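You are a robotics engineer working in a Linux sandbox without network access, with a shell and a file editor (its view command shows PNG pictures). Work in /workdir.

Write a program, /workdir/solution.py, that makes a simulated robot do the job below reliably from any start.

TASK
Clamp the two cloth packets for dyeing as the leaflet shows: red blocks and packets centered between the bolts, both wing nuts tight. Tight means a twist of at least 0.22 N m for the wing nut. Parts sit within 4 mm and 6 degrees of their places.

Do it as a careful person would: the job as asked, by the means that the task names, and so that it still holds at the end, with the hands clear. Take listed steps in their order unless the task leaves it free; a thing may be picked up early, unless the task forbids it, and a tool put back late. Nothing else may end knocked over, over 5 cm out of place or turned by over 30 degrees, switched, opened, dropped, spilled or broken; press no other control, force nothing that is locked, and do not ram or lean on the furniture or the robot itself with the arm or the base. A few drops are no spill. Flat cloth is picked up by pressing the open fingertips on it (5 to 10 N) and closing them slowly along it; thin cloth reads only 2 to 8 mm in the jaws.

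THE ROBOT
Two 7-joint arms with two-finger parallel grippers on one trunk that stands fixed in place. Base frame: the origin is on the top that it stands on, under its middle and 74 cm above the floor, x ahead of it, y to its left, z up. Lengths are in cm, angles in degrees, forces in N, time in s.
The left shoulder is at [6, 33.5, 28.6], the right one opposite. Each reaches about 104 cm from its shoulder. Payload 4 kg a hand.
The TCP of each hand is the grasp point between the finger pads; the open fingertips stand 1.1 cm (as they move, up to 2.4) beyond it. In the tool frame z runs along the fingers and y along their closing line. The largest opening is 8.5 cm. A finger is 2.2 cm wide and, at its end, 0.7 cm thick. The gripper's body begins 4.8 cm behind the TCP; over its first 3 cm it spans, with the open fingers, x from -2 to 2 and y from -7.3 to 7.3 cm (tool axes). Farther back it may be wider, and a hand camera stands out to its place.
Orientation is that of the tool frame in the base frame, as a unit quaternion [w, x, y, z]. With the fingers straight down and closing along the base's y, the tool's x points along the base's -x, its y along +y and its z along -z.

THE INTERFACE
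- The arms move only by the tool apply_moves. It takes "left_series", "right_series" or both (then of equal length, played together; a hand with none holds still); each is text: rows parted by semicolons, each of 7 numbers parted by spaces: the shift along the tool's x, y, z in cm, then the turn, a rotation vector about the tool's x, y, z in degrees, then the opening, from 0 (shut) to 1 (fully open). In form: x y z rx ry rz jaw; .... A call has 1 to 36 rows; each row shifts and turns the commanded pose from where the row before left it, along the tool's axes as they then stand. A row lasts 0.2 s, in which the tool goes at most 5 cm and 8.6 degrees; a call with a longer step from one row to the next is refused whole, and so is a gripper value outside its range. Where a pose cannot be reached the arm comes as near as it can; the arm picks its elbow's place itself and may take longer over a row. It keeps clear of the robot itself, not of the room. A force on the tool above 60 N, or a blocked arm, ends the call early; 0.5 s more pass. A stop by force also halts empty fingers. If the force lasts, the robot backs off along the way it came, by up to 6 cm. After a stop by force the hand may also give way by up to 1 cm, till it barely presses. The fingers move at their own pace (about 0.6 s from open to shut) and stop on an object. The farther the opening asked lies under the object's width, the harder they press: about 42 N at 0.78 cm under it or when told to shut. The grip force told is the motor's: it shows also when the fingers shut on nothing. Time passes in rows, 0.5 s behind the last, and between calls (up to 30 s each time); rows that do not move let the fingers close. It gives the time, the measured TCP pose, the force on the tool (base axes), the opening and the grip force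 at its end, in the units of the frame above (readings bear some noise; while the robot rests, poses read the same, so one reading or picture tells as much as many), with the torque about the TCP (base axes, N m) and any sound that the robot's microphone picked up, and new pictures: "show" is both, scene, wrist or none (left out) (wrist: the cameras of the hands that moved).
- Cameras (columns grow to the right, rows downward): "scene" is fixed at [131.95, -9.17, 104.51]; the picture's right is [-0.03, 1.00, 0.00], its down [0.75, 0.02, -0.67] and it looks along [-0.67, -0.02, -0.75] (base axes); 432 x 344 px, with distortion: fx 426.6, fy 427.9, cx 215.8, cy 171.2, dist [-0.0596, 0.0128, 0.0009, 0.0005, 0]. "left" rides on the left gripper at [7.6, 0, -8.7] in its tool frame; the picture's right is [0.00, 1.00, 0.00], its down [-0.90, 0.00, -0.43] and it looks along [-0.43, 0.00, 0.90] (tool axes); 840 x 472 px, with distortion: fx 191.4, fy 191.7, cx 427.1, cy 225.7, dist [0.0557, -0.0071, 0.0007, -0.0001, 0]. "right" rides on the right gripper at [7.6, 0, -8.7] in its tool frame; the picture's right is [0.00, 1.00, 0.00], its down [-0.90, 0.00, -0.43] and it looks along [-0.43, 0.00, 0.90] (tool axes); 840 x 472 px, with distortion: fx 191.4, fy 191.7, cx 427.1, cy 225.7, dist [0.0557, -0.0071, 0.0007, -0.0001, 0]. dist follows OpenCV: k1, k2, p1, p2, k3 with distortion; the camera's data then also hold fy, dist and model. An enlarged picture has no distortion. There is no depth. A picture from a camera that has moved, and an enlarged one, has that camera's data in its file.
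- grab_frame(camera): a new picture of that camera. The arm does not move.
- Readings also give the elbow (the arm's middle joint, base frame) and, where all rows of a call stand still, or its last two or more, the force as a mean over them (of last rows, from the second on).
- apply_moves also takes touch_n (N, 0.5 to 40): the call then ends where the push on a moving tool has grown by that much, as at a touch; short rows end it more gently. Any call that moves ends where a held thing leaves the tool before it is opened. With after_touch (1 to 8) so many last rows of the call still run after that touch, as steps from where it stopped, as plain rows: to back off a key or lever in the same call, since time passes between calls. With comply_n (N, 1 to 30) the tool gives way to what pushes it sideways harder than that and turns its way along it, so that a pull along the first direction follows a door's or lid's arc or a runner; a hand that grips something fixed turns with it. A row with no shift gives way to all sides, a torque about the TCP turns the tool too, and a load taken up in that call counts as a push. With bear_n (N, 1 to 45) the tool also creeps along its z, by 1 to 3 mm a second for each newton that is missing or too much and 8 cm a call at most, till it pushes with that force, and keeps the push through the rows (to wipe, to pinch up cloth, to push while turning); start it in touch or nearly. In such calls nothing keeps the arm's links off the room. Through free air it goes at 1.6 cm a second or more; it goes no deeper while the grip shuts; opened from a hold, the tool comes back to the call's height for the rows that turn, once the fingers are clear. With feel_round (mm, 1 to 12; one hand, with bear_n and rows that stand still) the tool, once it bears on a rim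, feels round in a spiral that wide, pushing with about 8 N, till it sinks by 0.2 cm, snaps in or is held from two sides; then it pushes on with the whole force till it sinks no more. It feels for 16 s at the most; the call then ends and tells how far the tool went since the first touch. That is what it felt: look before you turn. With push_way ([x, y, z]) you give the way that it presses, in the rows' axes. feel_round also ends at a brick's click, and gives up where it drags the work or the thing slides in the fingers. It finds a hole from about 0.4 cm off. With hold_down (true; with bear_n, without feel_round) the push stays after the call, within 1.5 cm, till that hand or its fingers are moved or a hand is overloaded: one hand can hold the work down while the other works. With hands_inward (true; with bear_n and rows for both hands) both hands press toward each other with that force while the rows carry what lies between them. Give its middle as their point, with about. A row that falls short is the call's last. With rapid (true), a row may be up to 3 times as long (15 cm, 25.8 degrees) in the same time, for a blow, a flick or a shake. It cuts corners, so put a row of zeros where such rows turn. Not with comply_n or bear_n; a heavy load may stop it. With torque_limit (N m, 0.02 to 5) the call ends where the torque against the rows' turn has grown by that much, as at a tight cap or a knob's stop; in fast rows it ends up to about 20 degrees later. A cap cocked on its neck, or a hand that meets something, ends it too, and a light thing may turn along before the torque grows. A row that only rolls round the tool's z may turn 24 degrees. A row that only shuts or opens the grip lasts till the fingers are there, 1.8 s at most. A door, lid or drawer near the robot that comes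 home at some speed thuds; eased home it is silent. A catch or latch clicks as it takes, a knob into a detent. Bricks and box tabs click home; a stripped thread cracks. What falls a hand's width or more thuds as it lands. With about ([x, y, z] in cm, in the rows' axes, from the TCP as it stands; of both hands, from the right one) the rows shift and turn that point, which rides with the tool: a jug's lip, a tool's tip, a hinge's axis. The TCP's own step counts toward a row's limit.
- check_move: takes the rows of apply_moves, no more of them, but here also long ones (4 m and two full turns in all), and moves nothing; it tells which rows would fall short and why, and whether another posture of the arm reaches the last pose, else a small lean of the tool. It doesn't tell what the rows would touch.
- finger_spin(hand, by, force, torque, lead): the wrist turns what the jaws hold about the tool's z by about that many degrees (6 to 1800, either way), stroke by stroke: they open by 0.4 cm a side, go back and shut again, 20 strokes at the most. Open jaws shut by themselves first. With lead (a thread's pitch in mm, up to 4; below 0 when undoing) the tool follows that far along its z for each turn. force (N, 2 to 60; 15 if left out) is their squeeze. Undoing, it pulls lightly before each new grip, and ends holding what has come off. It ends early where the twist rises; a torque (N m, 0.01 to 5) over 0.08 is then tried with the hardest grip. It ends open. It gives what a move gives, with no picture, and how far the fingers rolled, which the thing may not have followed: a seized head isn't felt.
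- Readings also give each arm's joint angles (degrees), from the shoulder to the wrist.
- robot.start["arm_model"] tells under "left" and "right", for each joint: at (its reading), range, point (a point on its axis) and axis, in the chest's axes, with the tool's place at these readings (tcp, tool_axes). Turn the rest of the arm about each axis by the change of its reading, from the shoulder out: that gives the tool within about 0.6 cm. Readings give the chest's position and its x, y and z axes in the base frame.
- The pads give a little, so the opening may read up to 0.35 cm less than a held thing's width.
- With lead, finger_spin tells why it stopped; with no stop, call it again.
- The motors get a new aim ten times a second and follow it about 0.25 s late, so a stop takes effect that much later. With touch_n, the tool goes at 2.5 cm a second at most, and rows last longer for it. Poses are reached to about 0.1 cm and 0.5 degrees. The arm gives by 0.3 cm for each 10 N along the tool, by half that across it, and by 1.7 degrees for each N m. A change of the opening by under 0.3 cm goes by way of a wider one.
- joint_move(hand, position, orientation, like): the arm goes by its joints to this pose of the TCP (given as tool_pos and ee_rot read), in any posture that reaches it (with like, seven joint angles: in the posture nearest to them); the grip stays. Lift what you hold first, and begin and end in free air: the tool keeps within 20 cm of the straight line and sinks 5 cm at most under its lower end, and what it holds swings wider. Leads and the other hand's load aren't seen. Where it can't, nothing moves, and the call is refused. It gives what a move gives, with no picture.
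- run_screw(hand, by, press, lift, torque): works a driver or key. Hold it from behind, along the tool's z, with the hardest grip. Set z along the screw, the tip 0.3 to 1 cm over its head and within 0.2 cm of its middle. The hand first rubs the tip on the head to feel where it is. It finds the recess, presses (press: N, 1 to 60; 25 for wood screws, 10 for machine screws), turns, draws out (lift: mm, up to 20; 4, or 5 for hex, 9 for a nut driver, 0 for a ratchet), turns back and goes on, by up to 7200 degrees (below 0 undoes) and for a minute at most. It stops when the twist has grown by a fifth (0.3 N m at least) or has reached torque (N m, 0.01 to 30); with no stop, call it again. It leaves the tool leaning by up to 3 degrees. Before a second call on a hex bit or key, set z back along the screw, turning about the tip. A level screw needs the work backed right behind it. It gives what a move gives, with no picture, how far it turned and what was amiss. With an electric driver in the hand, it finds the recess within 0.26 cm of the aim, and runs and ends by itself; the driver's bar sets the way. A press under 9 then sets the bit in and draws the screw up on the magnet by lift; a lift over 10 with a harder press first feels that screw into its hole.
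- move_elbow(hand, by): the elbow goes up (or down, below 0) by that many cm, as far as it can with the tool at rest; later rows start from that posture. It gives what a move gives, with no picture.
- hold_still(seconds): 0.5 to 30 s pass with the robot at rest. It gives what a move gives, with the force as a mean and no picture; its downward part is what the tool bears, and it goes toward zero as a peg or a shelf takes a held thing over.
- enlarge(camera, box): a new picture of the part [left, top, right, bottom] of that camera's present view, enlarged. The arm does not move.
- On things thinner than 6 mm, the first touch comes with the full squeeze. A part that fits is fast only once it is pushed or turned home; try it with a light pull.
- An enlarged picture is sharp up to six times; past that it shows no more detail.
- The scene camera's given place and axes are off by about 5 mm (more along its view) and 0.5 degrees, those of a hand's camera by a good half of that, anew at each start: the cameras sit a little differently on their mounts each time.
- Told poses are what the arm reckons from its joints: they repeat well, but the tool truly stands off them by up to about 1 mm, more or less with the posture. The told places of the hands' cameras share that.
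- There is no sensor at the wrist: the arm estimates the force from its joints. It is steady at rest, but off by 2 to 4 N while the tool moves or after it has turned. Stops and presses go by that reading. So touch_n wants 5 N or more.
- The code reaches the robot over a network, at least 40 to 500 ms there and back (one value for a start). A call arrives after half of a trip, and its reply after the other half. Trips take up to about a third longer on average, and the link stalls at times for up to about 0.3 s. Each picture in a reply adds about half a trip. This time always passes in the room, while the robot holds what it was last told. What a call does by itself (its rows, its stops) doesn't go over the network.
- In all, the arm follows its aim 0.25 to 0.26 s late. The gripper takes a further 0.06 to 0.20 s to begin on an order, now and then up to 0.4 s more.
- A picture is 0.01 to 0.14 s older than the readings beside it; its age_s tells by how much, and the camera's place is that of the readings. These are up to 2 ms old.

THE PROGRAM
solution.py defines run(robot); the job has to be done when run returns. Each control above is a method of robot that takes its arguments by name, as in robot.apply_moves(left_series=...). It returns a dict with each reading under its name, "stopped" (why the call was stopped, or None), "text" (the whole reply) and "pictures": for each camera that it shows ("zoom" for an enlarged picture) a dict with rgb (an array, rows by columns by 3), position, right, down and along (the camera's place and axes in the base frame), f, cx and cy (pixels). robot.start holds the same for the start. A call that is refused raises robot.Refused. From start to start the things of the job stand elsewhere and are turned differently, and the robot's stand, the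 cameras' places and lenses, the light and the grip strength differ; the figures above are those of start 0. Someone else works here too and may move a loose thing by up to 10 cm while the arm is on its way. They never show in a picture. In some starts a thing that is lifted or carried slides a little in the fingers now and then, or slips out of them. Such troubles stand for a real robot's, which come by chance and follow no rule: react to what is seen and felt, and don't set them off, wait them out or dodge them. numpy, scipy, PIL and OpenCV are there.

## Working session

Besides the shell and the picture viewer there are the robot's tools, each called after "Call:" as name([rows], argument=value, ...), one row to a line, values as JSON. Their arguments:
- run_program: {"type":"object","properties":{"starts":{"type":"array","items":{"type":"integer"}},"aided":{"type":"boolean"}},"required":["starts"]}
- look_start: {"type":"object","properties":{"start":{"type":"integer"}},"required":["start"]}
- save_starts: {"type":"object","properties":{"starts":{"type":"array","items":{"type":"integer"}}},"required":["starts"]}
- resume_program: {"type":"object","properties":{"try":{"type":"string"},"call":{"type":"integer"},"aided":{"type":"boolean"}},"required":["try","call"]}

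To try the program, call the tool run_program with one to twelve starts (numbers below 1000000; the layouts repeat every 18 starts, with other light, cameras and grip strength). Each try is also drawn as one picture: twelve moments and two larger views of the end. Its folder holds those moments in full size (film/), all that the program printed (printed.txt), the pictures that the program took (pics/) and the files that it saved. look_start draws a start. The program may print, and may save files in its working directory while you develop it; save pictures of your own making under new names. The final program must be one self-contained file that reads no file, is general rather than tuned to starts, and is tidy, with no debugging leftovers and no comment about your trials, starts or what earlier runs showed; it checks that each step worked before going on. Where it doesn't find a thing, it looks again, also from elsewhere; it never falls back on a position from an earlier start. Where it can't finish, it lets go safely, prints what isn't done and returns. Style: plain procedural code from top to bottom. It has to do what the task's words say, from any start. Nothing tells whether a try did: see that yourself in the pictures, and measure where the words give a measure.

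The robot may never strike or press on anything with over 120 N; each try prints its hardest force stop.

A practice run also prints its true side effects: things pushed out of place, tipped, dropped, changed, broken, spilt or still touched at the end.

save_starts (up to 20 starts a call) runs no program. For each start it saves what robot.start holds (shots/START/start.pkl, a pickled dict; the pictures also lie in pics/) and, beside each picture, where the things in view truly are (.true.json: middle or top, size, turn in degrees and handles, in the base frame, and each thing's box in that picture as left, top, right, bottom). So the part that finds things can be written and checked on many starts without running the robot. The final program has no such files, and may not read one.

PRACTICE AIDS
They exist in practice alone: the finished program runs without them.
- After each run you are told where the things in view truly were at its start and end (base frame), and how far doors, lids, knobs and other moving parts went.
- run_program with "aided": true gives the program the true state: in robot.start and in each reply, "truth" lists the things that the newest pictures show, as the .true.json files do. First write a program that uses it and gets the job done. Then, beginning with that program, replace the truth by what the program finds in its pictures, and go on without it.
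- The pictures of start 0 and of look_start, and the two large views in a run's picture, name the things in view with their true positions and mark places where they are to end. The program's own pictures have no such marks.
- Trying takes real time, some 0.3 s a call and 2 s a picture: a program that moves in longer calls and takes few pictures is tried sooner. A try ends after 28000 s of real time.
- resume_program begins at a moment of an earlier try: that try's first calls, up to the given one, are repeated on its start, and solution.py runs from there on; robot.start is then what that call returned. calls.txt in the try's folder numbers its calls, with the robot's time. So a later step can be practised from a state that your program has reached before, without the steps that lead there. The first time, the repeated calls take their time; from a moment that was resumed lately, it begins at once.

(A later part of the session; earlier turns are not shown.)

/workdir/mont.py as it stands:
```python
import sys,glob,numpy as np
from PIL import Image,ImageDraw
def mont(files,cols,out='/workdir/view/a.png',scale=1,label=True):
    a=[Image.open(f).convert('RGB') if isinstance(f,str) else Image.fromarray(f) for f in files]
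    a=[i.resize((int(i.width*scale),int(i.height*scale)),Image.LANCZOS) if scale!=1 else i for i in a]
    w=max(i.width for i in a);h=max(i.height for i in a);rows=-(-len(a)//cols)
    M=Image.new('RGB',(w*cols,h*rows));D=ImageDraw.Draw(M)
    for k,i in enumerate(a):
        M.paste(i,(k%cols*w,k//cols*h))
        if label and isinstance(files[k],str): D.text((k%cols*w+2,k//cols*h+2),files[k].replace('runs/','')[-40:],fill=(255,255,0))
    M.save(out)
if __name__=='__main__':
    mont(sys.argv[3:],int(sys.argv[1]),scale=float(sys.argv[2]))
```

```bash
cd /workdir && cp solution.py dev/solution_050.py && sed -n 520,1000p solution.py
```

```text
        score = mean_under(own, body) - weight * mean_under(own, rim)
        if kind in ('base', 'bar') or (loose and tone == 'white'):
            score *= np.minimum(1, 3 * mean_under(mat, rim))
        scores.append(score)
    best, turn = np.max(scores, axis=0), np.argmax(scores, axis=0)
    best[np.abs(points - near[:3, 3])[..., :2].max(axis=2) > half] = 0
    poses = []
    while len(poses) < 8 and best.max() > least:
        index = np.unravel_index(best.argmax(), best.shape)
        poses.append(upright([*points[index][:2], near[2, 3]], angles[turn[index]]))
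        best[np.linalg.norm(points - points[index], axis=2) < max(2.2, 0.7 * length)] = 0
    return poses


def long_axis(points):
    """The direction in which these points spread the most."""
    (xx, xy), (_, yy) = np.cov(points[:, :2].T)
    return np.degrees(np.arctan2(2 * xy, xx - yy)) / 2


def wing_angle(view, nut):
    """The direction of a nut's wings in a picture from above, or None unless both show as thin blades."""
    level = upright(transform(nut, [0, 0, 1.8]))
    points = grid(level, 2.4, 0.04)
    offsets = (points - level[:3, 3])[..., :2]
    radius = np.linalg.norm(offsets, axis=2)
    wings = offsets[(shows(view, 'yellow', points) > 0.5) & (radius > 1.15) & (radius < 2.1)]
    if not 0.16 < len(wings) * 0.04 ** 2 < 1.25 or np.linalg.norm(wings.mean(axis=0)) > 0.9:
        return None
    return long_axis(wings)


def measure_fallen(view, rough):
    """The place to grip a nut that lies on its side across its wings, with x away from its hub, or None."""
    points = grid(rough @ shift(z=0.6), 4.0, 0.05)
    count, labels, sizes, _ = cv2.connectedComponentsWithStats(np.uint8(shows(view, 'yellow', points) > 0.5))
    patches = [points[labels == index] for index in range(1, count) if 4 < sizes[index, -1] * 0.05 ** 2 < 7]
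    for patch in patches:
        middle = at_height(upright(patch.mean(axis=0), long_axis(patch) + 90), rough[2, 3])
        x, y, _ = transform(np.linalg.inv(middle), patch).T
        if 3.4 < np.ptp(y) < 4.6 and abs(x[abs(y) < 0.5].mean()) > 0.25:
            return middle @ shift(0, (y.min() + y.max()) / 2, rz=180 * (x[abs(y) < 0.5].mean() > 0)) @ shift(0.15)
    return None


def measure(view, kind, rough, reach=0.9):
    """The exact pose of a part that lies flat near the rough pose, or None."""
    tone, _, width, height = KIT[kind]
    if kind == 'fallen nut':
        return measure_fallen(view, rough)
    if kind in ('washer', 'nut'):
        top = find_circle(view, rough @ shift(z=height), width / 2 if kind == 'washer' else HOLE_RADIUS[kind], reach)
        if top is None:
            return None
        pose = top @ shift(z=-height)
        angle = wing_angle(view, pose) if kind == 'nut' else 0
        return None if angle is None else upright(pose[:3, 3], angle)
    pose, share = fit(view, tone, bodies(kind), [], rough, (1, 1, 0, 0, 0, 10 * (kind not in ROUND)), (1.2, 0.6, 0.4))
    return pose if share > 0.4 else None


def measure_height(view, kind, flat):
    """The pose of a loose part, raised if it shows so large that it rests on another; None if it fits ill."""
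    give = (1, 1, 2, 0, 0, 10 * (kind not in ROUND))
    pose, share = fit(view, KIT[kind][0], bodies(kind), [], flat, give, (0.8, 0.5, 0.3))
    if share < 0.5:
        return None
    return pose if pose[2, 3] > flat[2, 3] + 0.5 and off_mat(flat[:3, 3]) < -2 else flat


def measure_held(view, kind, pose):
    """The exact pose of a part that the fingers took at this pose, or None if it is far from it."""
    tone, _, width, height = KIT[kind]
    if kind == 'washer':
        middle = pose @ shift(z=height)
        seen = find_circle(view, middle, width / 2, 1.0, HOLE_RADIUS[kind])
        if seen is None:
            return None
        # Its size tells the distance poorly. Where it shows is taken for a slide along the fingers.
        eye, point = between(middle, view['pose'])[:3, 3], between(middle, seen)[:3, 3]
        ray = point - eye
        return pose @ shift(*eye - ray * (eye[:2] @ ray[:2]) / (ray[:2] @ ray[:2]))
    if kind == 'nut':
        fits = [fit(view, tone, bodies(kind), [], pose @ shift(z=z), (0.02, 0.1, 0.3, 0, 0, 1), (0.3, 0.2, 0.12))
                for z in (0, -0.4, 0.4)]
        rough, _ = max(fits, key=lambda found: found[1])
        seen, share = fit(view, 'rgb', bodies(kind), holes(kind), rough, (0.1, 0.1, 0.3, 0, 0, 3), (0.15, 0.1, 0.07))
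        return seen if share > 0.45 and apart(seen, pose) < 0.3 and abs(seen[2, 3] - pose[2, 3]) < 0.5 else None
    if kind == 'bar':
        hole = find_circle(view, pose @ shift(BOLT_X, 0, height), HOLE_RADIUS[kind], 2.0)
        if hole is None:
            return None
        seen, share = fit(view, 'rgb', bodies(kind), holes(kind), hole @ shift(-BOLT_X, 0, -height),
                          (0.3, 0.1, 0.3, 0, 5, 1), (0.5, 0.3, 0.15))
    else:
        seen, share = fit(view, tone, bodies(kind), [], pose, (1, 0.1, 0.1, 0, 3, 1), (1.2, 0.6, 0.4))
    return seen if share > 0.4 and abs(between(pose, seen)[1, 3]) < 0.3 else None


# ---------------------------------------------------------------- finding the clamp and the parts

def best_hand(part, goal):
    """The hand that reaches the part and its goal best; the working one if both do."""
    def cost(hand):
        there = spare_reach(hand, at_height(part, 7.5) @ FINGERS_DOWN)
        back = spare_reach(hand, at_height(goal, CRUISE) @ FINGERS_DOWN)
        cramped = max(0, across(hand, part[:3, 3]) - 55) / 2
        return max(0, 1 - there) + 8 * (back < 1) + cramped + 0.5 * (hand not in state['working'])
    return min(HANDS, key=cost)


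def over(hand, pose, angle, back, z=CRUISE):
    """The tool pose with this heading that stands back from the pose, but not behind the mat."""
    frame = upright([*pose[:2, 3], z], angle) @ shift(-back)
    if state['mat'] is not None:
        behind = max(0.0, between(state['mat'], frame)[1, 3] - MAT_HALF[1])
        frame = shift(*-behind * state['mat'][:3, 1]) @ frame
    return within_reach(hand, frame @ FINGERS_DOWN)


def crosswise(hand):
    """The heading across the clamp's base that points away from the hand's shoulder."""
    away = outward(hand, state['base'])
    return away + wrap(heading(state['base']) + 90 - away, 180)


def overviews(middle):
    """Pictures of the table from high over several places."""
    for along, turn in (0, 0), (20, 0), (-20, 0), (10, 70), (-10, -70):
        place = middle @ shift(along)
        hand = best_hand(place, place)
        away = outward(hand, place)
        travel(hand, over(hand, place, away + wrap(heading(middle) + 90 - away, 180) + turn, 0, HIGH - 4))
        yield look(hand)


def surveys(middle):
    """Pictures of the table, one after another: from where the cameras are, then from elsewhere."""
    for camera in sorted(state['working']) + ['scene']:
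        yield look(camera)
    yield from overviews(middle)


def bolt_end(view, side, reach):
    """The pose of a bolt's end, or of the bore of the nut on it, or None."""
    if side in state['nuts']:
        return find_circle(view, on_base(side * BOLT_X, state['nuts'][side] + KIT['nut'][3]), HOLE_RADIUS['nut'], reach)
    if side not in state['washers']:
        return find_circle(view, on_base(side * BOLT_X, BOLT_TOP), BOLT_END_RADIUS, reach)
    # The steel end barely shows against the steel washer, so the washer leads the way.
    washer = find_circle(view, on_base(side * BOLT_X, BAR_TOP + 0.1), KIT['washer'][2] / 2, reach)
    if washer is None:
        return None
    end = find_circle(view, at_height(washer, BOLT_TOP), BOLT_END_RADIUS, 0.1)
    return end if end is not None and apart(end, washer) < 0.13 else at_height(washer, BOLT_TOP)


def fix_bolt(view, side):
    """Shifts the base's pose to where one bolt shows. Returns whether it does."""
    end = bolt_end(view, side, 0.8)
    if end is not None:
        state['base'] = shift(*(end - on_base(side * BOLT_X, 0))[:2, 3]) @ state['base']
    return end is not None


def fix_base(view, reach=0.8):
    """Takes the base's pose from its two bolts. Returns whether both show where they should."""
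    ends = [bolt_end(view, side, reach) for side in (1, -1)]
    if ends[0] is None or ends[1] is None or abs(apart(*ends) - 2 * BOLT_X) > 0.4 * reach:
        return False
    state['base'] = upright([*(ends[0][:2, 3] + ends[1][:2, 3]) / 2, MAT_TOP], bearing(ends[1], ends[0]))
    return True


def adopt_base(view, near, half):
    """Takes the base's pose from its outline, if the picture shows it. Each bolt keeps its side."""
    for rough in spot(view, 'base', near, half)[:1]:
        pose = measure(view, 'base', rough)
        pose = rough if pose is None else pose
        state['base'] = upright(pose[:3, 3], heading(near) + wrap(heading(pose) - heading(near), 180))
        return True
    return False


def view_base(hand, turn=0, margin=1.0):
    """A picture of the clamp from above."""
    travel(hand, over(hand, state['base'], crosswise(hand) + turn, 5))
    ends = box(on_base(0, BOLT_TOP), BOLT_X + margin + 1, margin + 1)
    return look_at(hand, np.vstack([box(state['base'], 11 + margin, 4.5 + margin, 0, 2.2), ends]))


def sight_base(hand):
    """Looks down on the clamp and renews its pose; looks round for it if it has been moved."""
    view = view_base(hand)
    if fix_base(view):
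        return view
    last = state['base']
    for survey in surveys(last):
        if adopt_base(survey, last, 20):
            view = view_base(hand, margin=3)
            if adopt_base(view, state['base'], 3) and fix_base(view):
                return view
    state['base'] = last
    raise RuntimeError('the bolts are not to be seen')


def calibrate(hand):
    """Finds how the hand's camera truly sits, from three views of the ring and the bolts' ends."""
    marks = np.array([[0, 0, BASE_TOP], [BOLT_X, 0, BOLT_TOP], [-BOLT_X, 0, BOLT_TOP]]) - [0, 0, MAT_TOP]
    sightings = []
    for turn in 55, 0, -55, -25, 25:
        view = view_base(hand, turn, margin=1.5 if sightings else 3.5)
        if not adopt_base(view, state['base'], 4):
            return False
        ring = find_circle(view, on_base(0, BASE_TOP), RING_RADIUS, 1.2)
        for mark, found in zip(marks, (ring, bolt_end(view, 1, 1.2), bolt_end(view, -1, 1.2))):
            if found is not None:
                sightings.append((view, mark, project(view, found[:3, 3])))
        if len(sightings) < 9:
            continue
        give, start = np.array([0.4, 0.4, 0.4, 0.4, 0.4, 0.4, 2, 2, 5]), state['base']

        def misses(values):
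            mount, (x, y, angle) = shift(*(values * give)[:6]), (values * give)[6:]
            errors = []
            for seen, mark, pixel in sightings:
                point = transform(start @ shift(x, y, rz=angle), mark)
                scale = np.linalg.norm(point - seen['told'][:3, 3]) / seen['f']
                errors += list((project(dict(seen, pose=seen['told'] @ mount), point) - pixel) * scale)
            return np.array(errors)

        rough = least_squares(lambda values: np.r_[misses(values) / 0.02, values], np.zeros(9), loss='soft_l1').x
        best = least_squares(lambda values: np.r_[misses(values) / 0.02, values], rough, loss='cauchy').x
        if (np.abs(misses(best)) < 0.05).sum() >= 17:
            state['mount'][hand] = shift(*(best * give)[:6])
            x, y, angle = (best * give)[6:]
            state['base'] = start @ shift(x, y, rz=angle)
            return True
    return False


def find_base():
    """Finds the clamp's base and calibrates the cameras of both hands on it."""
    middle = upright([52, 0, MAT_TOP], 90)
    waiting = list(HANDS)
    for view in surveys(middle):
        if adopt_base(view, middle, 40):
            while waiting and calibrate(waiting[0]):
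                waiting.pop(0)
            if not waiting:
                return
    raise RuntimeError('the base of the clamp is not to be found')


def find_mat():
    """Finds the mat's middle and axes, with y toward the robot, where the leaflet stands."""
    points = grid(upright(state['base'][:3, 3]), 60, 0.4)
    for view in overviews(state['base']):
        mask = cv2.morphologyEx(np.uint8(shows(view, 'mat', points) > 0.5), cv2.MORPH_OPEN, np.ones((4, 4)))
        count, labels, sizes, _ = cv2.connectedComponentsWithStats(mask)
        patches = [index for index in range(1, count) if sizes[index, -1] > sizes[1:, -1].max() / 4]
        if patches:
            middle, sides, angle = cv2.minAreaRect(np.float32(points[np.isin(labels, patches)][:, :2]))
            if np.abs(np.sort(sides)[::-1] - 2 * MAT_HALF).max() < 5:
                mat = upright([*middle, MAT_TOP], angle + 90 * (sides[0] < sides[1]))
                state['mat'] = mat @ shift(rz=180 * (mat[:2, 1] @ middle > 0))
                return
    raise RuntimeError('the mat is not to be found')


def on_stick(view, washer):
    """Whether wood shows through the washer's hole."""
    return shows(view, 'wood', transform(washer, [circle(radius) for radius in (0.15, 0.3, 0.45, 0.6)])).mean() > 0.2


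def examine(hand, kind, guess):
    """Looks straight down on a loose part. Returns its kind as it lies, its pose and the picture, or None."""
    _, length, width, _ = KIT[kind]
    for _ in range(2):
        away = outward(hand, guess)
        angle = away if kind in ROUND else away + wrap(heading(guess) + 90 * (kind == 'bar') - away, 180)
        travel(hand, over(hand, guess, angle, CAMERA_X))
        view = look_at(hand, box(guess, length / 2 + 5, width / 2 + 5))
        roughs = sorted(spot(view, kind, guess, 4, loose=True), key=lambda pose: apart(pose, guess))
        for rough, shape in itertools.product(roughs, ('fallen nut', kind) if kind == 'nut' else [kind]):
            rough = at_height(rough, MAT_TOP if off_mat(rough[:3, 3]) < 1 else 0)
            if kind == 'washer' and on_stick(view, rough):
                rough = at_height(rough, STICK_TOP)
            part = measure(view, shape, rough)
            if part is not None and kind in STACK:
                part = measure_height(view, kind, part)
            if part is not None:
                break
        else:
            return None
        if apart(part, guess) < 2.5:
            break
        guess = part
    return shape, part, view


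def guesses(kind):
    """Rough poses of a loose part from one picture after another. Those beside the mat come last."""
    beside = []
    for view in surveys(state['mat']):
        roughs = spot(view, kind, state['mat'], 52, loose=True)
        yield from [rough for rough in roughs if off_mat(rough[:3, 3]) < 0][:2]
        fresh = [rough for rough in roughs if all(apart(rough, other) > 4 for other in beside)]
        beside += [rough for rough in fresh if off_mat(rough[:3, 3]) >= 0]
    yield from beside


def find_loose(kind, goal, guess):
    """Finds a part on the table. Returns the hand for it and what examine tells of it."""
    for rough in itertools.chain([] if guess is None else [guess], guesses(kind)):
        hand = best_hand(rough, goal)
        found = examine(hand, kind, rough)
        if found:
            return (hand, *found)
    raise LookupError('no %s is to be found' % kind)


def find_on_clamp(hand, kind, level, side):
    """The pose of the part on the clamp, or None if it is not there."""
    if side:
        for _ in range(2):
            bolt = on_base(side * BOLT_X, BOLT_TOP)
            travel(hand, over(hand, bolt, outward(hand, bolt), CAMERA_X))
            view = look_at(hand, box(bolt, 4.5, 4.5))
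            part = measure(view, kind, at_height(bolt, level), 3.5 if kind == 'washer' else 0.9)
            if part is not None:
                return part if kind == 'nut' else upright(part[:3, 3], bearing(bolt, part))
            sight_base(hand)
            if apart(bolt, on_base(side * BOLT_X, 0)) < 0.5:
                break
        return None
    view = sight_base(hand)
    if kind == 'bar':
        pose, share = fit(view, 'rgb', bodies(kind), holes(kind), on_base(0, level), (0.2, 0.2, 0, 0, 0, 2), (0.4, 0.2))
        middle = [transform(pose @ shift(x), circle(1.5, KIT[kind][3])) for x in (-3, 0, 3)]
        return pose if share > 0.4 and shows(view, 'wood', middle).mean() > 0.7 else None
    for rough in spot(view, kind, on_base(0, level), 5):
        part = measure(view, kind, rough)
        if part is not None:
            return part
    return None


# ---------------------------------------------------------------- picking and placing

def clearance(pose, width):
    """How far the hand at this pose, with what it holds, stays from the clamp and the leaflet."""
    balls = [(0, side * y, z, radius) for side in (-1, 1) for y, z, radius in
             ((width / 2 + 0.6, -0.5, 1.2), (width / 2 + 1.3, -3.2, 1.8), (4.7, -8, 2.1))]
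    balls += [(0, 0, -8.5, 3.8), (CAMERA_X, 0, -10, 3.0), (0, 0, -15, 4.6), (0, 0, -22, 4.6), (0, 0, -WRIST_TO_TCP, 6)]
    if state['held']:
        kind, held = state['held']
        underside = itertools.product(np.linspace(-0.5, 0.5, 15) * KIT[kind][1], (-width / 2, 0, width / 2), [0])
        balls += [(*point, 0) for point in transform(held, list(underside))]
    middles, radii = transform(pose, np.array(balls)[:, :3]), np.array(balls)[:, 3]
    x, y, z = transform(np.linalg.inv(at_height(state['base'], 0)), middles).T
    blocks = [(abs(x) - 11, abs(y) - 4.5, z - BASE_TOP),
              (abs(x) - (10.2 if state['top'] > 10 else 5.2), abs(y) - 2.6, z - state['top']),
              (abs(abs(x) - BOLT_X) - 0.4, abs(y) - 0.4, z - BOLT_TOP)]
    gaps = [np.linalg.norm(np.maximum(block, 0), axis=0) for block in blocks]
    gaps.append(0.9 * (MAT_HALF[1] + 2.5 - transform(np.linalg.inv(state['mat']), middles)[:, 1]) + 0.43 * z)
    return (np.min(gaps, axis=0) - radii).min()


def lies_flat(kind, part):
    return kind == 'washer' and abs(part[2, 3] - STICK_TOP) > 0.1


def propped(kind, part):
    """Whether a loose part rests on another, so that it may lie aslant."""
    return kind in STACK and MAT_TOP + 0.1 < part[2, 3] < BASE_TOP - 0.1


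def plan_grasp(hand, kind, part, view):
    """The best tool pose and opening to take the part: in reach, clear of its neighbours, upright."""
    _, length, width, _ = KIT[kind]
    wide = width + (2.0 if length > 3 else 1.6)
    lowest = max(MAT_TOP, part[2, 3] - 1) if propped(kind, part) else part[2, 3]
    tips = lowest + {'bar': 0.05, 'washer': -0.6, 'fallen nut': 0.1}.get(kind, 0.2)
    turns = {'block': range(0, 360, 15), 'nut': (-FLAT_ANGLE, 180 - FLAT_ANGLE)}.get(kind, (0, 180))
    alongs = (0, -1.5, 1.5, -3, 3) if length > 10 else (0,)
    leans = list(itertools.product((0, -6, 6, -12, 12, -20, 20, -30, 30), (0, -4, 4, -8, 8)))
    if lies_flat(kind, part):
        # Level fingertips ride over a washer that lies flat; the corners of leaning ones catch it.
        wide, tips, turns, alongs, leans = width + 0.6, part[2, 3] + 0.3, range(0, 360, 15), (-0.75,), [(8, 0)]
    elif kind == 'washer':
        part = upright(part[:3, 3], heading(state['mat']) + 90)
    elif kind == 'block' and view is None:
        part = upright(part[:3, 3], heading(state['base']))
    x, y = np.meshgrid(np.linspace(-1.4, 1.4, 9), np.linspace(width / 2 + 0.45, wide / 2 + 1.1, 7))
    fingers = np.vstack([np.dstack([x, side * y, 0 * x]) for side in (-1, 1)])
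    if view is not None:
        ground = view['mat'] if part[2, 3] else view['white']
        taken = cv2.morphologyEx(1 - ground, cv2.MORPH_OPEN, np.ones((5, 5)))
    options = []
    for turn, along in itertools.product(turns, alongs):
        frame = part @ shift(rz=turn) @ shift(along)
        cost, best_pitch = abs(along) + abs(swing(hand, frame)) / 90 + 50 * (abs(swing(hand, frame)) > 150), 0
        if kind == 'fallen nut':
            cost, best_pitch = (cost + 12, 0) if turn else (cost, LEAN_BEFORE)
        if view is not None:
            cost += 40 * sample(taken, project(view, transform(frame, fingers))).mean()
        for pitch, roll in leans:
            drop = 1.1 * np.sin(np.radians(abs(pitch))) + width / 2 * np.sin(np.radians(abs(roll)))
            pivot = at_height(frame, tips + 0.7 * drop + 0.5) @ shift(rx=roll, ry=pitch)
            pose = pivot @ FINGERS_DOWN @ shift(z=0.5 - tip_depth(width))
            short = max(0, -spare_reach(hand, pose), -spare_reach(hand, shift(z=3.5) @ pose))
            tight = max(0, 0.3 - clearance(pose, wide)) if view is not None else max(0, abs(wrap(turn, 180)) - 1)
            awry = abs(pitch - best_pitch) / 4 + abs(roll) / 2 + 3 * (pitch != best_pitch or roll != 0)
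            options.append((cost + awry + 30 * short + 20 * tight, pose))
    return min(options, key=lambda option: option[0])[1], wide


def still_there(hand, kind, part):
    """Whether the part still lies under the hand that hovers over it."""
    _, length, width, height = KIT[kind]
    view = look_at(hand, box(part, length / 2 + 2, width / 2 + 2, 0, height))
    if kind == 'fallen nut':
        hub = transform(part, [circle(radius, 1.0, -0.55) for radius in (0.3, 0.6)])
        return shows(view, 'yellow', hub).mean() > 0.45
    check = measure(view, kind, part)
    return check is not None and apart(check, part) < 0.6


def draw_onto_mat(hand, width):
    """Draws the gripped part that hangs over the mat's edge up that edge, and lets it settle flat."""
    aim = state['aim'][hand]
    steps = [shift(*way * state['mat'][:2, axis], 1.8) for way in (-3.2, 3.2) for axis in (0, 1)]
    goal = min((step @ aim for step in steps), key=lambda pose: off_mat(pose[:3, 3]))
    play(hand, [(pose, 0) for pose in line(hand, aim, goal, 0.4)], touch_n=20)
    set_opening(hand, width + 2)


def pick(hand, kind, part, view):
    """Takes the part. Returns its pose in the tool's frame."""
    _, length, width, _ = KIT[kind]
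    grasp, wide = plan_grasp(hand, kind, part, view)
    hover = shift(z=3.5) @ grasp
    travel(hand, hover, wide)
    if not still_there(hand, kind, part):
        raise RuntimeError('the %s is no longer where it was' % kind)
    settle(hand, hover, 0.08 if length < 3 else 0.15)
    lower(hand, tool(hand)[2, 3] - grasp[2, 3], 8, stride=0.4)
    if tool(hand)[2, 3] > grasp[2, 3] + (1.4 if propped(kind, part) else 0.45):
        raise RuntimeError('the fingers met something beside the %s' % kind)
    if lies_flat(kind, part):
        lower(hand, 0.9, 5)
    set_opening(hand, width - 0.38 if lies_flat(kind, part) else 0)
    if not width - 0.26 < opening(hand) < width + 0.6:
        raise RuntimeError('the fingers did not close well on the %s' % kind)
    if opening(hand) > width + 0.15 and abs(off_mat(part[:3, 3])) < 1.5:
        draw_onto_mat(hand, width)
        raise RuntimeError('the %s lay aslant on the edge of the mat' % kind)
    x, _, z = between(tool(hand), part)[:3, 3]
    lean = numbers(FINGERS_DOWN @ between(grasp, upright(part[:3, 3], heading(grasp))))[4]
    turn = {'nut': FLAT_ANGLE, 'fallen nut': 180 * (grasp[:3, 0] @ part[:3, 0] < 0)}.get(kind, 0)
    held = shift(x, 0, z) @ FINGERS_DOWN @ shift(ry=lean) @ shift(rz=turn)
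    if lower(hand, -0.9, 10, stride=0.4):
        raise RuntimeError('the %s does not come free' % kind)
    state['held'] = (kind, held)
    move(hand, within_reach(hand, shift(z=max(1.6, 4 - part[2, 3])) @ state['aim'][hand]), stride=1.5)
    return held


def release(hand, width):
    set_opening(hand, width)
    state['held'] = None


def bare_mat(view, points):
    """Where on this grid of points the mat shows, with its printed lines."""
    return cv2.morphologyEx(shows(view, 'mat', points), cv2.MORPH_CLOSE, np.ones((2, 2), np.uint8))


def push_clear(hand, kind, part):
    """Pushes a part that the fingers cannot get round to a place with more room. Returns that place."""
```

```bash
cd /workdir && sed -n 1000,1467p solution.py
```

```text
    """Pushes a part that the fingers cannot get round to a place with more room. Returns that place."""
    _, length, width, _ = KIT[kind]
    ajar = 0.4 * width
    travel(hand, over(hand, part, outward(hand, part), 5, HIGH - 4), ajar)
    view = look(hand)
    x, y, _ = np.moveaxis(grid(np.eye(4), 26, 0.5), -1, 0)
    options = []
    for turn in range(0, 360, 15 if kind in ROUND else 90):
        frame = part @ shift(rz=turn)
        deep, broad = np.maximum((width, length) if turn % 180 else (length, width), 4) / 2
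        taken = (1 - bare_mat(view, grid(frame, 26, 0.5))) * ((abs(x) > deep + 0.8) | (abs(y) > broad + 0.8))
        for far, flip in itertools.product((3, 6, 9, 12, 15), (0, 180)):
            behind, place = np.hypot(x + deep + 1.8, y) < 2, np.hypot(x - far, y) < width / 2 + 2.5
            lane = (x > 0) & (x < deep + far) & (abs(y) < broad)
            poses = [frame @ shift(along - deep - 1.1, 0, 0.35 + tip_depth(ajar), rz=flip) @ FINGERS_DOWN
                     for along in np.linspace(-0.7, far, 5)]
            tight = max(max(0, 0.3 - clearance(pose, ajar), -spare_reach(hand, pose)) for pose in poses)
            cost = 10 * (taken[behind].mean() + taken[lane].mean() + 3 * taken[place].mean()) + 3 * tight
            options.append((cost + far / 30 + abs(swing(hand, poses[0])) / 300, poses, frame @ shift(far, rz=-turn)))
    _, poses, goal = min(options, key=lambda option: option[0])
    travel(hand, shift(z=3) @ poses[0])
    if lower(hand, 3, 8, stride=0.4) and tool(hand)[2, 3] > poses[0][2, 3] + 0.45:
        raise RuntimeError('the fingers met something behind the %s' % kind)
    play(hand, [(pose, ajar) for pose in line(hand, state['aim'][hand], poses[-1], 0.5)], touch_n=15)
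    back = shift(*0.5 * (poses[0] - poses[1])[:3, 3] / apart(poses[0], poses[1])) @ state['aim'][hand]
    move(hand, back, at_height(back, 8), stride=2)
    return goal


def free_place(hand):
    """A pose for the held part on a free piece of the mat, within easy reach."""
    kind, held = state['held']
    move(hand, way_up(hand, CRUISE), stride=3)
    start = tool(hand) @ held
    points = grid(upright(state['base'][:3, 3]), 40, 0.5)
    local = transform(np.linalg.inv(state['base']), points)
    far = {name: np.linalg.norm(points[..., :2] - state['shoulder'][name][:2], axis=2) for name in HANDS}
    cost = (0.1 * np.linalg.norm(points - start[:3, 3], axis=2) + 0.5 * np.maximum(0, across(hand, points) - 42)
            + 3 * np.maximum(0, far[hand] - 68) + 0.5 * np.maximum(0, 45 - far[hand])
            + 0.3 * np.maximum(0, np.maximum(*far.values()) - 68)
            + 3 * np.maximum(0, np.minimum(19 - abs(local[..., 0]), 11 - abs(local[..., 1]))))
    options = []
    for view in look(hand), look('scene'):
        free = bare_mat(view, points)
        for turn in (0,) if kind in ROUND else (0, -15, 15, -30, 30, -45, 45):
            outside = footprint(kind, heading(start) + turn, 0.5)
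            crowded = 100 * (1 - mean_under(free, outside < 3)) + 1000 * (1 - mean_under(free, outside < 1))
            total = cost + abs(turn) / 30 + crowded
            index = np.unravel_index(total.argmin(), total.shape)
            options.append((total[index], upright(points[index], heading(start) + turn)))
    return min(options, key=lambda option: option[0])[1]


def set_down(hand):
    """Lays the held part on a free piece of the mat and returns that place."""
    kind, held = state['held']
    place = free_place(hand)
    travel(hand, shift(z=3) @ place @ np.linalg.inv(held))
    lower(hand, 3.6, 6, stride=0.2)
    release(hand, KIT[kind][2] + 2)
    move(hand, way_up(hand, CRUISE))
    return place


def stand_up(hand):
    """Sets the held fallen nut down, tipped so far that it drops onto its hub. Returns that place.

    Where the hand's camera would come to lie underneath, the nut is only turned for a better hold.
    """
    held = state['held'][1]
    place = free_place(hand)
    tipping = held[0, 0] > 0
    wing_tips = shift(*transform(held, [0.45, 0, 0.6]))

    def leaning(turn, lean):
        return place @ shift(z=1.8, rz=turn) @ shift(ry=lean) @ FINGERS_DOWN @ np.linalg.inv(wing_tips)

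    def cost(pose):
        wrist = pose @ shift(z=-WRIST_TO_TCP)
        cramped = max(0, 38 - apart(wrist, upright(state['shoulder'][hand]))) + max(0, across(hand, wrist[:3, 3]) - 42)
        short = max(0, 8 - spare_reach(hand, pose), 3 - spare_reach(hand, at_height(pose, CRUISE)))
        return 20 * max(0, 3 - clearance(pose, 6)) + cramped + 5 * short + abs(abs(swing(hand, pose)) - 70) / 15

    turn = min(range(0, 360, 10), key=lambda turn: cost(leaning(turn, -LEAN_AFTER if tipping else LEAN_BEFORE)))
    pose = leaning(turn, -LEAN_AFTER) if tipping else leaning(turn + 180, 0)
    move(hand, straightened(state['aim'][hand], CRUISE), stride=3)
    travel(hand, straightened(pose, CRUISE))
    move(hand, at_height(pose, CRUISE), stride=3)
    raise_elbow(hand)
    move(hand, shift(z=2) @ pose, stride=3)
    lower(hand, 3.5, 6, stride=0.15)
    release(hand, KIT['fallen nut'][2] + 2)
    away = state['aim'][hand] @ shift(z=-3)
    move(hand, away, at_height(away, CRUISE), straightened(pose, CRUISE), stride=3)
    return place


def let_go():
    """Frees the working hand after a mishap and lifts it clear. Returns where it laid a part."""
    laid = None
    for hand in sorted(state['working']):
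        if state['held'] and opening(hand) > 0.5:
            laid = set_down(hand)
        elif state['jaw'][hand] < 2.2:
            release(hand, opening(hand) + 1.5)
        state['held'] = None
        move(hand, way_up(hand, CRUISE))
    return laid


def carry(hand, goal, side):
    """Takes the held part low to the clamp's side, and from there no higher than needed to the goal."""
    def free(poses):
        return list(itertools.takewhile(lambda pose: clearance(pose, opening(hand)) > 0.9, poses))

    corner = state['aim'][hand]
    x, y, _ = between(state['base'], corner)[:3, 3]
    if abs(x) > 12 or abs(y) > 6:
        beside = goal.copy()
        beside[:3, 3] = *transform(state['base'], [side * BOLT_X, np.sign(y) * 10.5, 0])[:2], corner[2, 3]
        corner = ([corner] + free(line(hand, corner, within_reach(hand, beside), 2)))[-1]
    for z in np.arange(max(goal[2, 3], corner[2, 3]), CRUISE + 2):
        raised = [within_reach(hand, at_height(pose, z)) for pose in (corner, goal)]
        way = line(hand, *raised, 1.5)
        if len(free(way)) == len(way):
            break
    move(hand, corner, *raised, goal, stride=3)


def seat(hand, held, goal):
    """Lowers the held part onto the goal from just over whatever it has to pass."""
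    kind = state['held'][0]
    start = at_height(goal, BOLT_TOP + 0.6 if kind in HOLE_RADIUS else goal[2, 3] + 1.4) @ np.linalg.inv(held)
    move(hand, shift(z=0.6) @ start, start, stride=2)
    for _ in range(2):
        settle(hand, start, 0.045 if kind in HOLE_RADIUS else 0.07)
        lower(hand, (tool(hand) @ held)[2, 3] - goal[2, 3] + 0.6, 8 if kind == 'bar' else 6)
        if (tool(hand) @ held)[2, 3] < goal[2, 3] + 0.6:
            return
        move(hand, start, stride=1)
    raise RuntimeError('the %s does not go down to its place' % kind)


def offer(hand, kind, level, side):
    """Carries the held part to where the camera sees both it and a bolt.

    Returns the heading that the part is to have on the clamp, and the side of that bolt.
    """
    away = outward(hand, on_base(side * BOLT_X, level))
    if side:
        angle, near, aside = away + (125 + FLAT_ANGLE) * (kind == 'nut'), side, shift(-4, 1.5 * (kind == 'nut'))
    else:
        angle = away + wrap(heading(state['base']) - away, 180)
        near = 1 if abs(wrap(angle - heading(state['base']))) < 90 else -1
        aside = shift(y=4 * near * np.sign(between(state['base'], tool(hand))[1, 3]) * (kind == 'bar'))
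    waiting = upright(on_base(side * BOLT_X, BOLT_TOP + 1.2 if kind in HOLE_RADIUS else level + 2)[:3, 3], angle)
    carry(hand, within_reach(hand, waiting @ aside @ np.linalg.inv(state['held'][1])), side)
    return angle, near


def put_on(hand, kind, level, side):
    """Brings the held part to its place on the clamp and lets go once it rests there."""
    _, length, width, height = KIT[kind]
    angle, near = offer(hand, kind, level, side)
    pose = tool(hand) @ state['held'][1]
    view = look_at(hand, np.vstack([box(pose, max(length / 2, 2) + 0.8, width / 2 + 0.6, -0.5, height + 1),
                                    box(on_base(near * BOLT_X, BOLT_TOP), 1.3, 1.3)]))
    pose = measure_held(view, kind, pose) if abs(opening(hand) - width) < 0.3 else None
    if pose is None:
        raise RuntimeError('the %s has shifted in the fingers' % kind)
    held = between(tool(hand), pose)
    state['held'] = (kind, held)
    if tilt(held) > {'nut': 6, 'washer': 40}.get(kind, 15):
        raise RuntimeError('the %s sits askew in the fingers' % kind)
    if not fix_bolt(view, near):
        raise RuntimeError('the bolt is no longer where it was')
    if tilt(held) < 3 or side:
        held = shift(*held[:3, 3]) @ FINGERS_DOWN @ shift(rz=heading(FINGERS_DOWN @ held))

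    goal = upright(on_base(side * BOLT_X, level)[:3, 3], angle)
    if kind == 'nut':
        start_nut(hand, held, goal)
    else:
        seat(hand, held, goal)
        release(hand, width + 1.4)


def in_place(kind, part, goal):
    turned = kind not in ROUND and abs(wrap(heading(part) - heading(goal), 180)) > 3
    return not turned and apart(part, goal) < {'washer': 0.35, 'nut': 0.5}.get(kind, 0.22)


def install(step, carried=False):
    """Fetches the part of this step and puts it in its place, till a look at the clamp shows it there.

    With carried, the part is first sought on the clamp. A part that has fallen may have knocked
    the one under it, so that one is then checked again.
    """
    kind, level, side = STEPS[step]
    guess, offered, troubled, missed = None, carried, False, []
    for _ in range(20):
        try:
            if troubled:
                laid, troubled = let_go(), False
                guess = guess if laid is None else laid
            goal, shape, part, view = on_base(side * BOLT_X, level), kind, None, None
            if carried:
                hand = best_hand(goal, goal)
                part = find_on_clamp(hand, kind, level, side)
                goal, carried = on_base(side * BOLT_X, level), False
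            if part is None:
                hand, shape, part, view = find_loose(kind, goal, guess)
                guess = part
                if offered and step and not side:
                    install(step - 1, carried=True)
                    offered = False
                    continue
                if kind != 'washer' and sum(apart(part, other) < 0.8 for other in missed) >= 2:
                    missed = []
                    guess = push_clear(hand, shape, part)
                    continue
            elif in_place(kind, part, goal):
                return
            if kind == 'bar':
                sight_base(hand)
            missed.append(part)
            held = pick(hand, shape, part, view)
            missed = []
            askew = (tilt(held) > 2 and kind != 'washer') or opening(hand) > KIT[kind][2] + 0.15 or propped(kind, part)
            knocked = view is None and kind in STACK and apart(part, goal) > 0.6
            if shape == 'fallen nut':
                guess = stand_up(hand)
            elif askew or knocked or spare_reach(hand, at_height(goal, CRUISE) @ FINGERS_DOWN) < 0:
                guess = set_down(hand)
            else:
                carried, offered, guess = True, True, None
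                put_on(hand, kind, level, side)
        except (RuntimeError, state['robot'].Refused) as trouble:
            print('Trying again:', trouble)
            troubled = True
    raise LookupError('no way is found to put the %s in its place' % kind)


# ---------------------------------------------------------------- the wing nuts

def rolls(pose, angle, stride, width):
    """A course that rolls the hand about its own axis; above 0 it screws a nut down."""
    turns = np.linspace(0, angle, int(abs(angle) / stride - 1e-6) + 2)[1:]
    return [(pose @ shift(rz=turn), width) for turn in turns]


def round_nut(nut, angle):
    """The tool pose with this heading that has the fingers at the hub of the nut."""
    return upright(nut[:3, 3] + [0, 0, 0.4 + tip_depth(KIT['nut'][2])], angle) @ FINGERS_DOWN


def start_nut(hand, held, goal):
    """Lets the held nut slip onto its bolt and pushes the wings round, so that the thread takes it.

    In a firm grip the nut would jolt the loose clamp as it meets the bolt, and shift the stack.
    """
    start = at_height(goal, BOLT_TOP + 0.35) @ np.linalg.inv(held)
    move(hand, shift(z=0.6) @ start, start, stride=2)
    settle(hand, start, 0.06)
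    release(hand, NUT_AJAR)
    grasp = round_nut(goal, heading(start))
    if play(hand, [(grasp, NUT_AJAR)] * 2 + rolls(grasp, 250, 12.5, NUT_AJAR)):
        raise RuntimeError('the nut does not start on its bolt')
    release(hand, NUT_OPENING)


def reach_nut(hand, side):
    """Brings the open hand round the nut on this bolt."""
    rough = on_base(side * BOLT_X, state['nuts'][side])
    travel(hand, over(hand, rough, outward(hand, rough), CAMERA_X))
    above = look_at(hand, box(rough, 3, 3, 1, 1))
    nut = measure(above, 'nut', rough)
    if nut is None:
        raise RuntimeError('a nut does not show on its bolt')
    middle = outward(hand, nut) + 20
    angle = middle + wrap(heading(nut) - FLAT_ANGLE - middle, 180)
    travel(hand, over(hand, nut, angle, 0, CRUISE - 1), NUT_OPENING)

    # The rays from two places meet at the bore. Its height only checks the count of the turns.
    bore = nut @ shift(z=KIT['nut'][3])
    aside = look_at(hand, box(bore, 2, 2))
    second = find_circle(aside, bore, HOLE_RADIUS['nut'], 0.6)
    if second is None:
        raise RuntimeError('a nut does not show on its bolt')
    eyes = [view['pose'][:3, 3] for view in (above, aside)]
    rays = [found[:3, 3] - eye for found, eye in zip((bore, second), eyes)]
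    shares = np.linalg.lstsq(np.column_stack([rays[0], -rays[1]]), eyes[1] - eyes[0], rcond=None)[0]
    x, y, z = (eyes[0] + shares[0] * rays[0] + eyes[1] + shares[1] * rays[1]) / 2 - [0, 0, KIT['nut'][3]]
    if abs(z - state['nuts'][side]) > 0.22:
        state['nuts'][side] = np.clip(z, NUT_LOW, BOLT_TOP)
    state['base'] = shift(*[x, y] - rough[:2, 3]) @ state['base']

    grasp = round_nut(upright([x, y, state['nuts'][side]]), angle)
    settle(hand, at_height(grasp, CRUISE - 1), 0.1)
    if lower(hand, tool(hand)[2, 3] - grasp[2, 3], 8, stride=0.4) and tool(hand)[2, 3] > grasp[2, 3] + 0.3:
        raise RuntimeError('the fingers met something beside a nut')
    settle(hand, grasp, 0.07)


def grip_nut(hand, width):
    """Shuts the fingers round the nut's hub to this width, half a turn further back if the wrist has run out."""
    aim, course = state['aim'][hand], []
    if swing(hand, aim) < -75:
        course = [(aim, NUT_OPENING)] + rolls(aim, -180, 22.5, NUT_OPENING)
        aim = course[-1][0]
        course.append((aim, NUT_OPENING))
    if play(hand, course + [(aim, width)]) or not 1.2 < opening(hand) < max(width, KIT['nut'][2]) + 0.4:
        raise RuntimeError('the fingers did not close well on a nut')


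def run_down(side):
    """Spins the nut down till it is just over its washer, counting the turns.

    The fingers stay ajar and only push the wings round; a firm grip would drag the loose clamp about.
    """
    bolt = on_base(side * BOLT_X, BOLT_TOP)
    hand = best_hand(bolt, bolt)
    for _ in range(4):
        reach_nut(hand, side)
        angle = (state['nuts'][side] - NUT_LOW) / PITCH * 360
        if angle < 10:
            return
        while angle > 5:
            grip_nut(hand, NUT_AJAR)
            aim = state['aim'][hand]
            stroke = min(angle, swing(hand, aim) + 90)
            lowered = aim @ shift(z=PITCH * stroke / 360)
            if play(hand, [(lowered, NUT_AJAR)] + rolls(lowered, stroke, 20, NUT_AJAR)):
                raise RuntimeError('a nut does not turn freely')
            state['nuts'][side] -= PITCH * stroke / 360
            angle -= stroke
        release(hand, NUT_OPENING)
    raise RuntimeError('a nut does not run down its bolt')


def torque(hand):
    """The torque about the vertical that the tool bears at rest."""
    return np.mean([call('hold_still', seconds=0.5)[hand + '_wrist_torque'][2] for _ in range(2)])


def hold_base(hand, side):
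    """Presses the loose base down at one end. The hand leans away from the bar and from the other arm."""
    sight_base(hand)
    end, nut = on_base(side * 9.8, BASE_TOP + 0.7), on_base(-side * BOLT_X, 0)
    end = end @ shift(rz=90 if between(state['mat'], end)[1, 1] < 0 else -90)
    far, near = (end @ shift(way * 3.8) @ shift(ry=lean) @ shift(-way * 1.1, 0, tip_depth(0)) @ FINGERS_DOWN
                 for way, lean in ((1, 20), (-1, -35)))
    shoulder = upright(state['shoulder'][hand])
    pose = far if apart(end, shoulder) < apart(nut, shoulder) and spare_reach(hand, far) > 2 else near
    travel(hand, pose @ shift(z=-3), 0)
    move(hand, pose, stride=1.5)
    lower(hand, 1.2, 6, stride=0.2)
    downward = [round(float(value), 3) for value in -tool(hand)[2, :3]]
    play(hand, [(state['aim'][hand], 0)] * 5, bear_n=12, push_way=downward, hold_down=True)
    if abs(tool(hand)[2, 3] - pose[2, 3] + 0.7) > 0.45:
        raise RuntimeError('the fingers do not rest on the base')


def turn_nut(hand, side, most):
    """Turns the nut in steps, by this angle at the most. Returns whether it is tight.

    The torque reading drifts as the wrist turns, so the twist is taken from how far the reading
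    falls when the fingers open.
    """
    reach_nut(hand, side)
    step = 15
    while step > 0:
        grip_nut(hand, 0)
        stopped = play(hand, rolls(state['aim'][hand], step, 2.5, 0), torque_limit=TWIST_LIMIT)
        held = torque(hand)
        set_opening(hand, NUT_OPENING)
        twist = held - torque(hand)
        if twist > (TWIST / 2 if stopped else TWIST):
            return True
        most -= step
        step = min(most, 10 if stopped else 20 if twist > 0.15 else 35)
    return False


def tighten(side, most):
    """Turns one nut while the other hand holds the base. Returns whether it is tight."""
    hand, helper = HANDS if on_base(side, 0)[1, 3] > state['base'][1, 3] else HANDS[::-1]
    try:
        hold_base(helper, -side)
        state['working'].discard(helper)
        return turn_nut(hand, side, most)
    finally:
        state['working'].add(helper)
        move(helper, shift(z=0.8) @ state['aim'][helper] @ shift(z=-3), stride=1.5)
        let_go()


def keep_trying(step, *arguments):
    """Does a step at the clamp; after a mishap it finds the clamp anew and repeats the step."""
    for _ in range(3):
        try:
            return step(*arguments)
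        except (RuntimeError, state['robot'].Refused) as trouble:
            print('Trying again:', trouble)
            let_go()
            sight_base(best_hand(state['base'], state['base']))
    return step(*arguments)


def tighten_both():
    """Turns the nuts in turn till one after the other proves tight.

    Neither may run far ahead: a tilted bar squeezes the upper block out of its place.
    """
    other_tight = False
    for index, side in enumerate((-1, 1) * 8):
        tight = keep_trying(tighten, side, 120 if index else 60)
        if tight and other_tight:
            return
        other_tight = tight
    raise RuntimeError('the nuts do not come tight')


# ---------------------------------------------------------------- the job

def set_up(robot):
    """Fills the state from the robot's first readings."""
    start = robot.start
    state.clear()
    state.update(robot=robot, now=dict(start), working=set(HANDS), held=None, base=None, mat=None, top=BASE_TOP,
                 washers=set(), nuts={}, aim={}, jaw={}, shoulder={}, wrist_way={}, lens={}, mount={}, mat_tone={})
    for hand in HANDS:
        arm = start['arm_model'][hand]
        state['shoulder'][hand] = np.add(start['chest position'], np.dot(arm['point'][1], start['chest axes']))
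        state['wrist_way'][hand] = -np.sign(np.dot(arm['axis'][6], arm['tool_axes'][2]))
        state['aim'][hand], state['jaw'][hand], state['mount'][hand] = tool(hand), FULL_OPENING, np.eye(4)
        view = as_view(start['pictures'][hand], hand)
        state['lens'][hand] = dict(view, in_tool=between(tool(hand), view['told']))


def run(robot):
    """Stacks the parts in the leaflet's order, tightens the nuts and takes the hands clear."""
    set_up(robot)
    to_do = [kind for kind, _, _ in STEPS] + ['tightening the nuts']
    try:
        for hand in HANDS:
            park(hand)
        find_base()
        find_mat()
        for step, (kind, level, side) in enumerate(STEPS):
            install(step)
            state['top'] = max(state['top'], level + KIT[kind][3])
            if kind == 'washer':
                state['washers'].add(side)
            if kind == 'nut':
                state['nuts'][side] = NUT_STARTED
                keep_trying(run_down, side)
            to_do.pop(0)
        tighten_both()
        print('Done: the packets are clamped and both wing nuts are tight.')
    except (RuntimeError, LookupError, robot.Refused) as trouble:
        print('Gave up: %s. Not done: %s.' % (trouble, ', '.join(to_do)))
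    try:
        let_go()
        for hand in sorted(state['working']):
            park(hand)
    except (RuntimeError, robot.Refused) as trouble:
        print('The hands could not be taken clear:', trouble)
```

View /workdir/runs/050_start731/film.png

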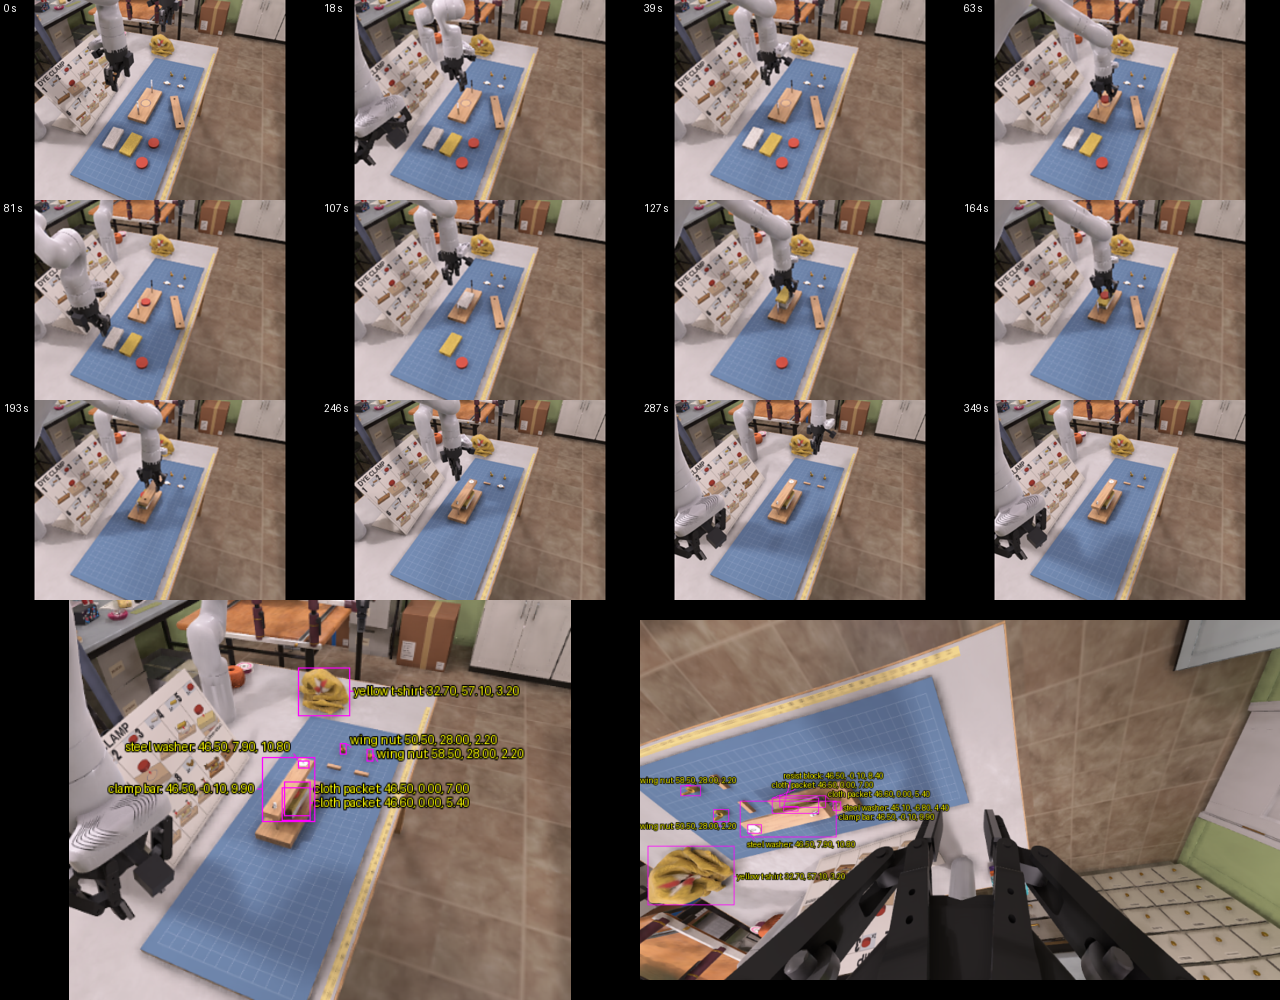

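```bash
cd /workdir && ls runs/050_start731 runs/050_start731/pics | head -120; sed -n 120,190p runs/050_start731/calls.txt | cut -c1-220; cat pic.py | head -40
```

```text
runs/050_start731:
calls.txt
film
film.png
pics
printed.txt
solution.py

runs/050_start731/pics:
000_left.json
000_left.png
000_right.json
000_right.png
000_scene.json
000_scene.png
005_scene.json
005_scene.png
008_zoom.json
008_zoom.png
010_zoom.json
010_zoom.png
014_zoom.json
014_zoom.png
018_zoom.json
018_zoom.png
021_zoom.json
021_zoom.png
023_zoom.json
023_zoom.png
026_right.json
026_right.png
027_right.json
027_right.png
029_zoom.json
029_zoom.png
032_zoom.json
032_zoom.png
040_zoom.json
040_zoom.png
047_zoom.json
047_zoom.png
048_right.json
048_right.png
051_zoom.json
051_zoom.png
053_zoom.json
053_zoom.png
061_zoom.json
061_zoom.png
068_zoom.json
068_zoom.png
069_right.json
069_right.png
072_zoom.json
072_zoom.png
074_zoom.json
074_zoom.png
082_zoom.json
082_zoom.png
088_zoom.json
088_zoom.png
089_right.json
089_right.png
092_zoom.json
092_zoom.png
094_zoom.json
094_zoom.png
101_zoom.json
101_zoom.png
107_zoom.json
107_zoom.png
108_right.json
108_right.png
109_scene.json
109_scene.png
111_zoom.json
111_zoom.png
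113_zoom.json
113_zoom.png
116_zoom.json
116_zoom.png
123_zoom.json
123_zoom.png
133_zoom.json
133_zoom.png
134_right.json
134_right.png
137_zoom.json
137_zoom.png
139_zoom.json
139_zoom.png
146_zoom.json
146_zoom.png
152_zoom.json
152_zoom.png
153_right.json
153_right.png
154_scene.json
154_scene.png
157_zoom.json
157_zoom.png
159_zoom.json
159_zoom.png
167_zoom.json
167_zoom.png
172_zoom.json
172_zoom.png
174_zoom.json
174_zoom.png
176_left.json
176_left.png
178_zoom.json
178_zoom.png
180_zoom.json
180_zoom.png
181_scene.json
181_scene.png
183_zoom.json
183_zoom.png
185_zoom.json
120 240.3 s apply_moves
121 241.8 s apply_moves
122 243.9 s apply_moves
123 244.2 s enlarge
124 244.6 s grab_frame
125 245.5 s grab_frame
126 250.6 s apply_moves
127 254.0 s apply_moves
128 254.2 s enlarge
129 256.4 s apply_moves
130 256.6 s enlarge
131 257.8 s apply_moves
132 260.3 s apply_moves
133 261.8 s apply_moves
134 263.3 s apply_moves
135 265.1 s apply_moves
136 270.3 s apply_moves
137 270.5 s enlarge
138 272.6 s apply_moves
139 273.5 s apply_moves
140 274.8 s apply_moves
141 275.1 s enlarge
142 278.4 s apply_moves
143 278.6 s enlarge
144 279.8 s apply_moves
145 280.0 s grab_frame
146 284.8 s apply_moves
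147 285.0 s enlarge
148 286.8 s apply_moves
149 287.0 s enlarge
150 287.4 s grab_frame
151 290.1 s apply_moves
152 290.4 s enlarge
153 292.3 s apply_moves
154 292.5 s enlarge
155 295.1 s apply_moves
156 295.3 s grab_frame
157 298.7 s apply_moves
158 299.0 s enlarge
159 300.9 s apply_moves
160 301.1 s enlarge
161 303.8 s apply_moves
162 304.1 s grab_frame
163 307.9 s apply_moves
164 308.1 s enlarge
165 310.1 s apply_moves
166 310.3 s enlarge
167 314.4 s apply_moves
168 316.7 s apply_moves
169 316.9 s grab_frame
170 320.4 s apply_moves
171 320.6 s enlarge
172 323.9 s apply_moves
173 324.1 s enlarge
174 326.1 s apply_moves
175 326.3 s grab_frame
176 330.0 s apply_moves
177 330.2 s enlarge
178 332.1 s apply_moves
179 332.4 s enlarge
180 336.1 s apply_moves
181 336.3 s grab_frame
182 340.5 s apply_moves
183 344.2 s apply_moves
184 344.4 s enlarge
185 345.5 s apply_moves
186 348.6 s apply_moves
"""pic.py RUN COLS SCALE N... : montage of the pictures of these logged calls"""
import sys,glob,pickle
from mont import mont
def files(run):
    d=glob.glob('/workdir/runs/'+run+'*')[0]
    R=[r for r in pickle.load(open(d+'/rec.pkl','rb')) if r['n']>0]
    F=[f for f in sorted(glob.glob(d+'/pics/*.png'),key=lambda f:int(f.split('/')[-1].split('_')[0])) if not f.split('/')[-1].startswith('000')]
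    assert len(R)==len(F),(len(R),len(F))
    return {r['n']:f for r,f in zip(R,F)}
if __name__=='__main__':
    F=files(sys.argv[1]); mont([F[int(n)] for n in sys.argv[4:]],int(sys.argv[2]),scale=float(sys.argv[3]))
```

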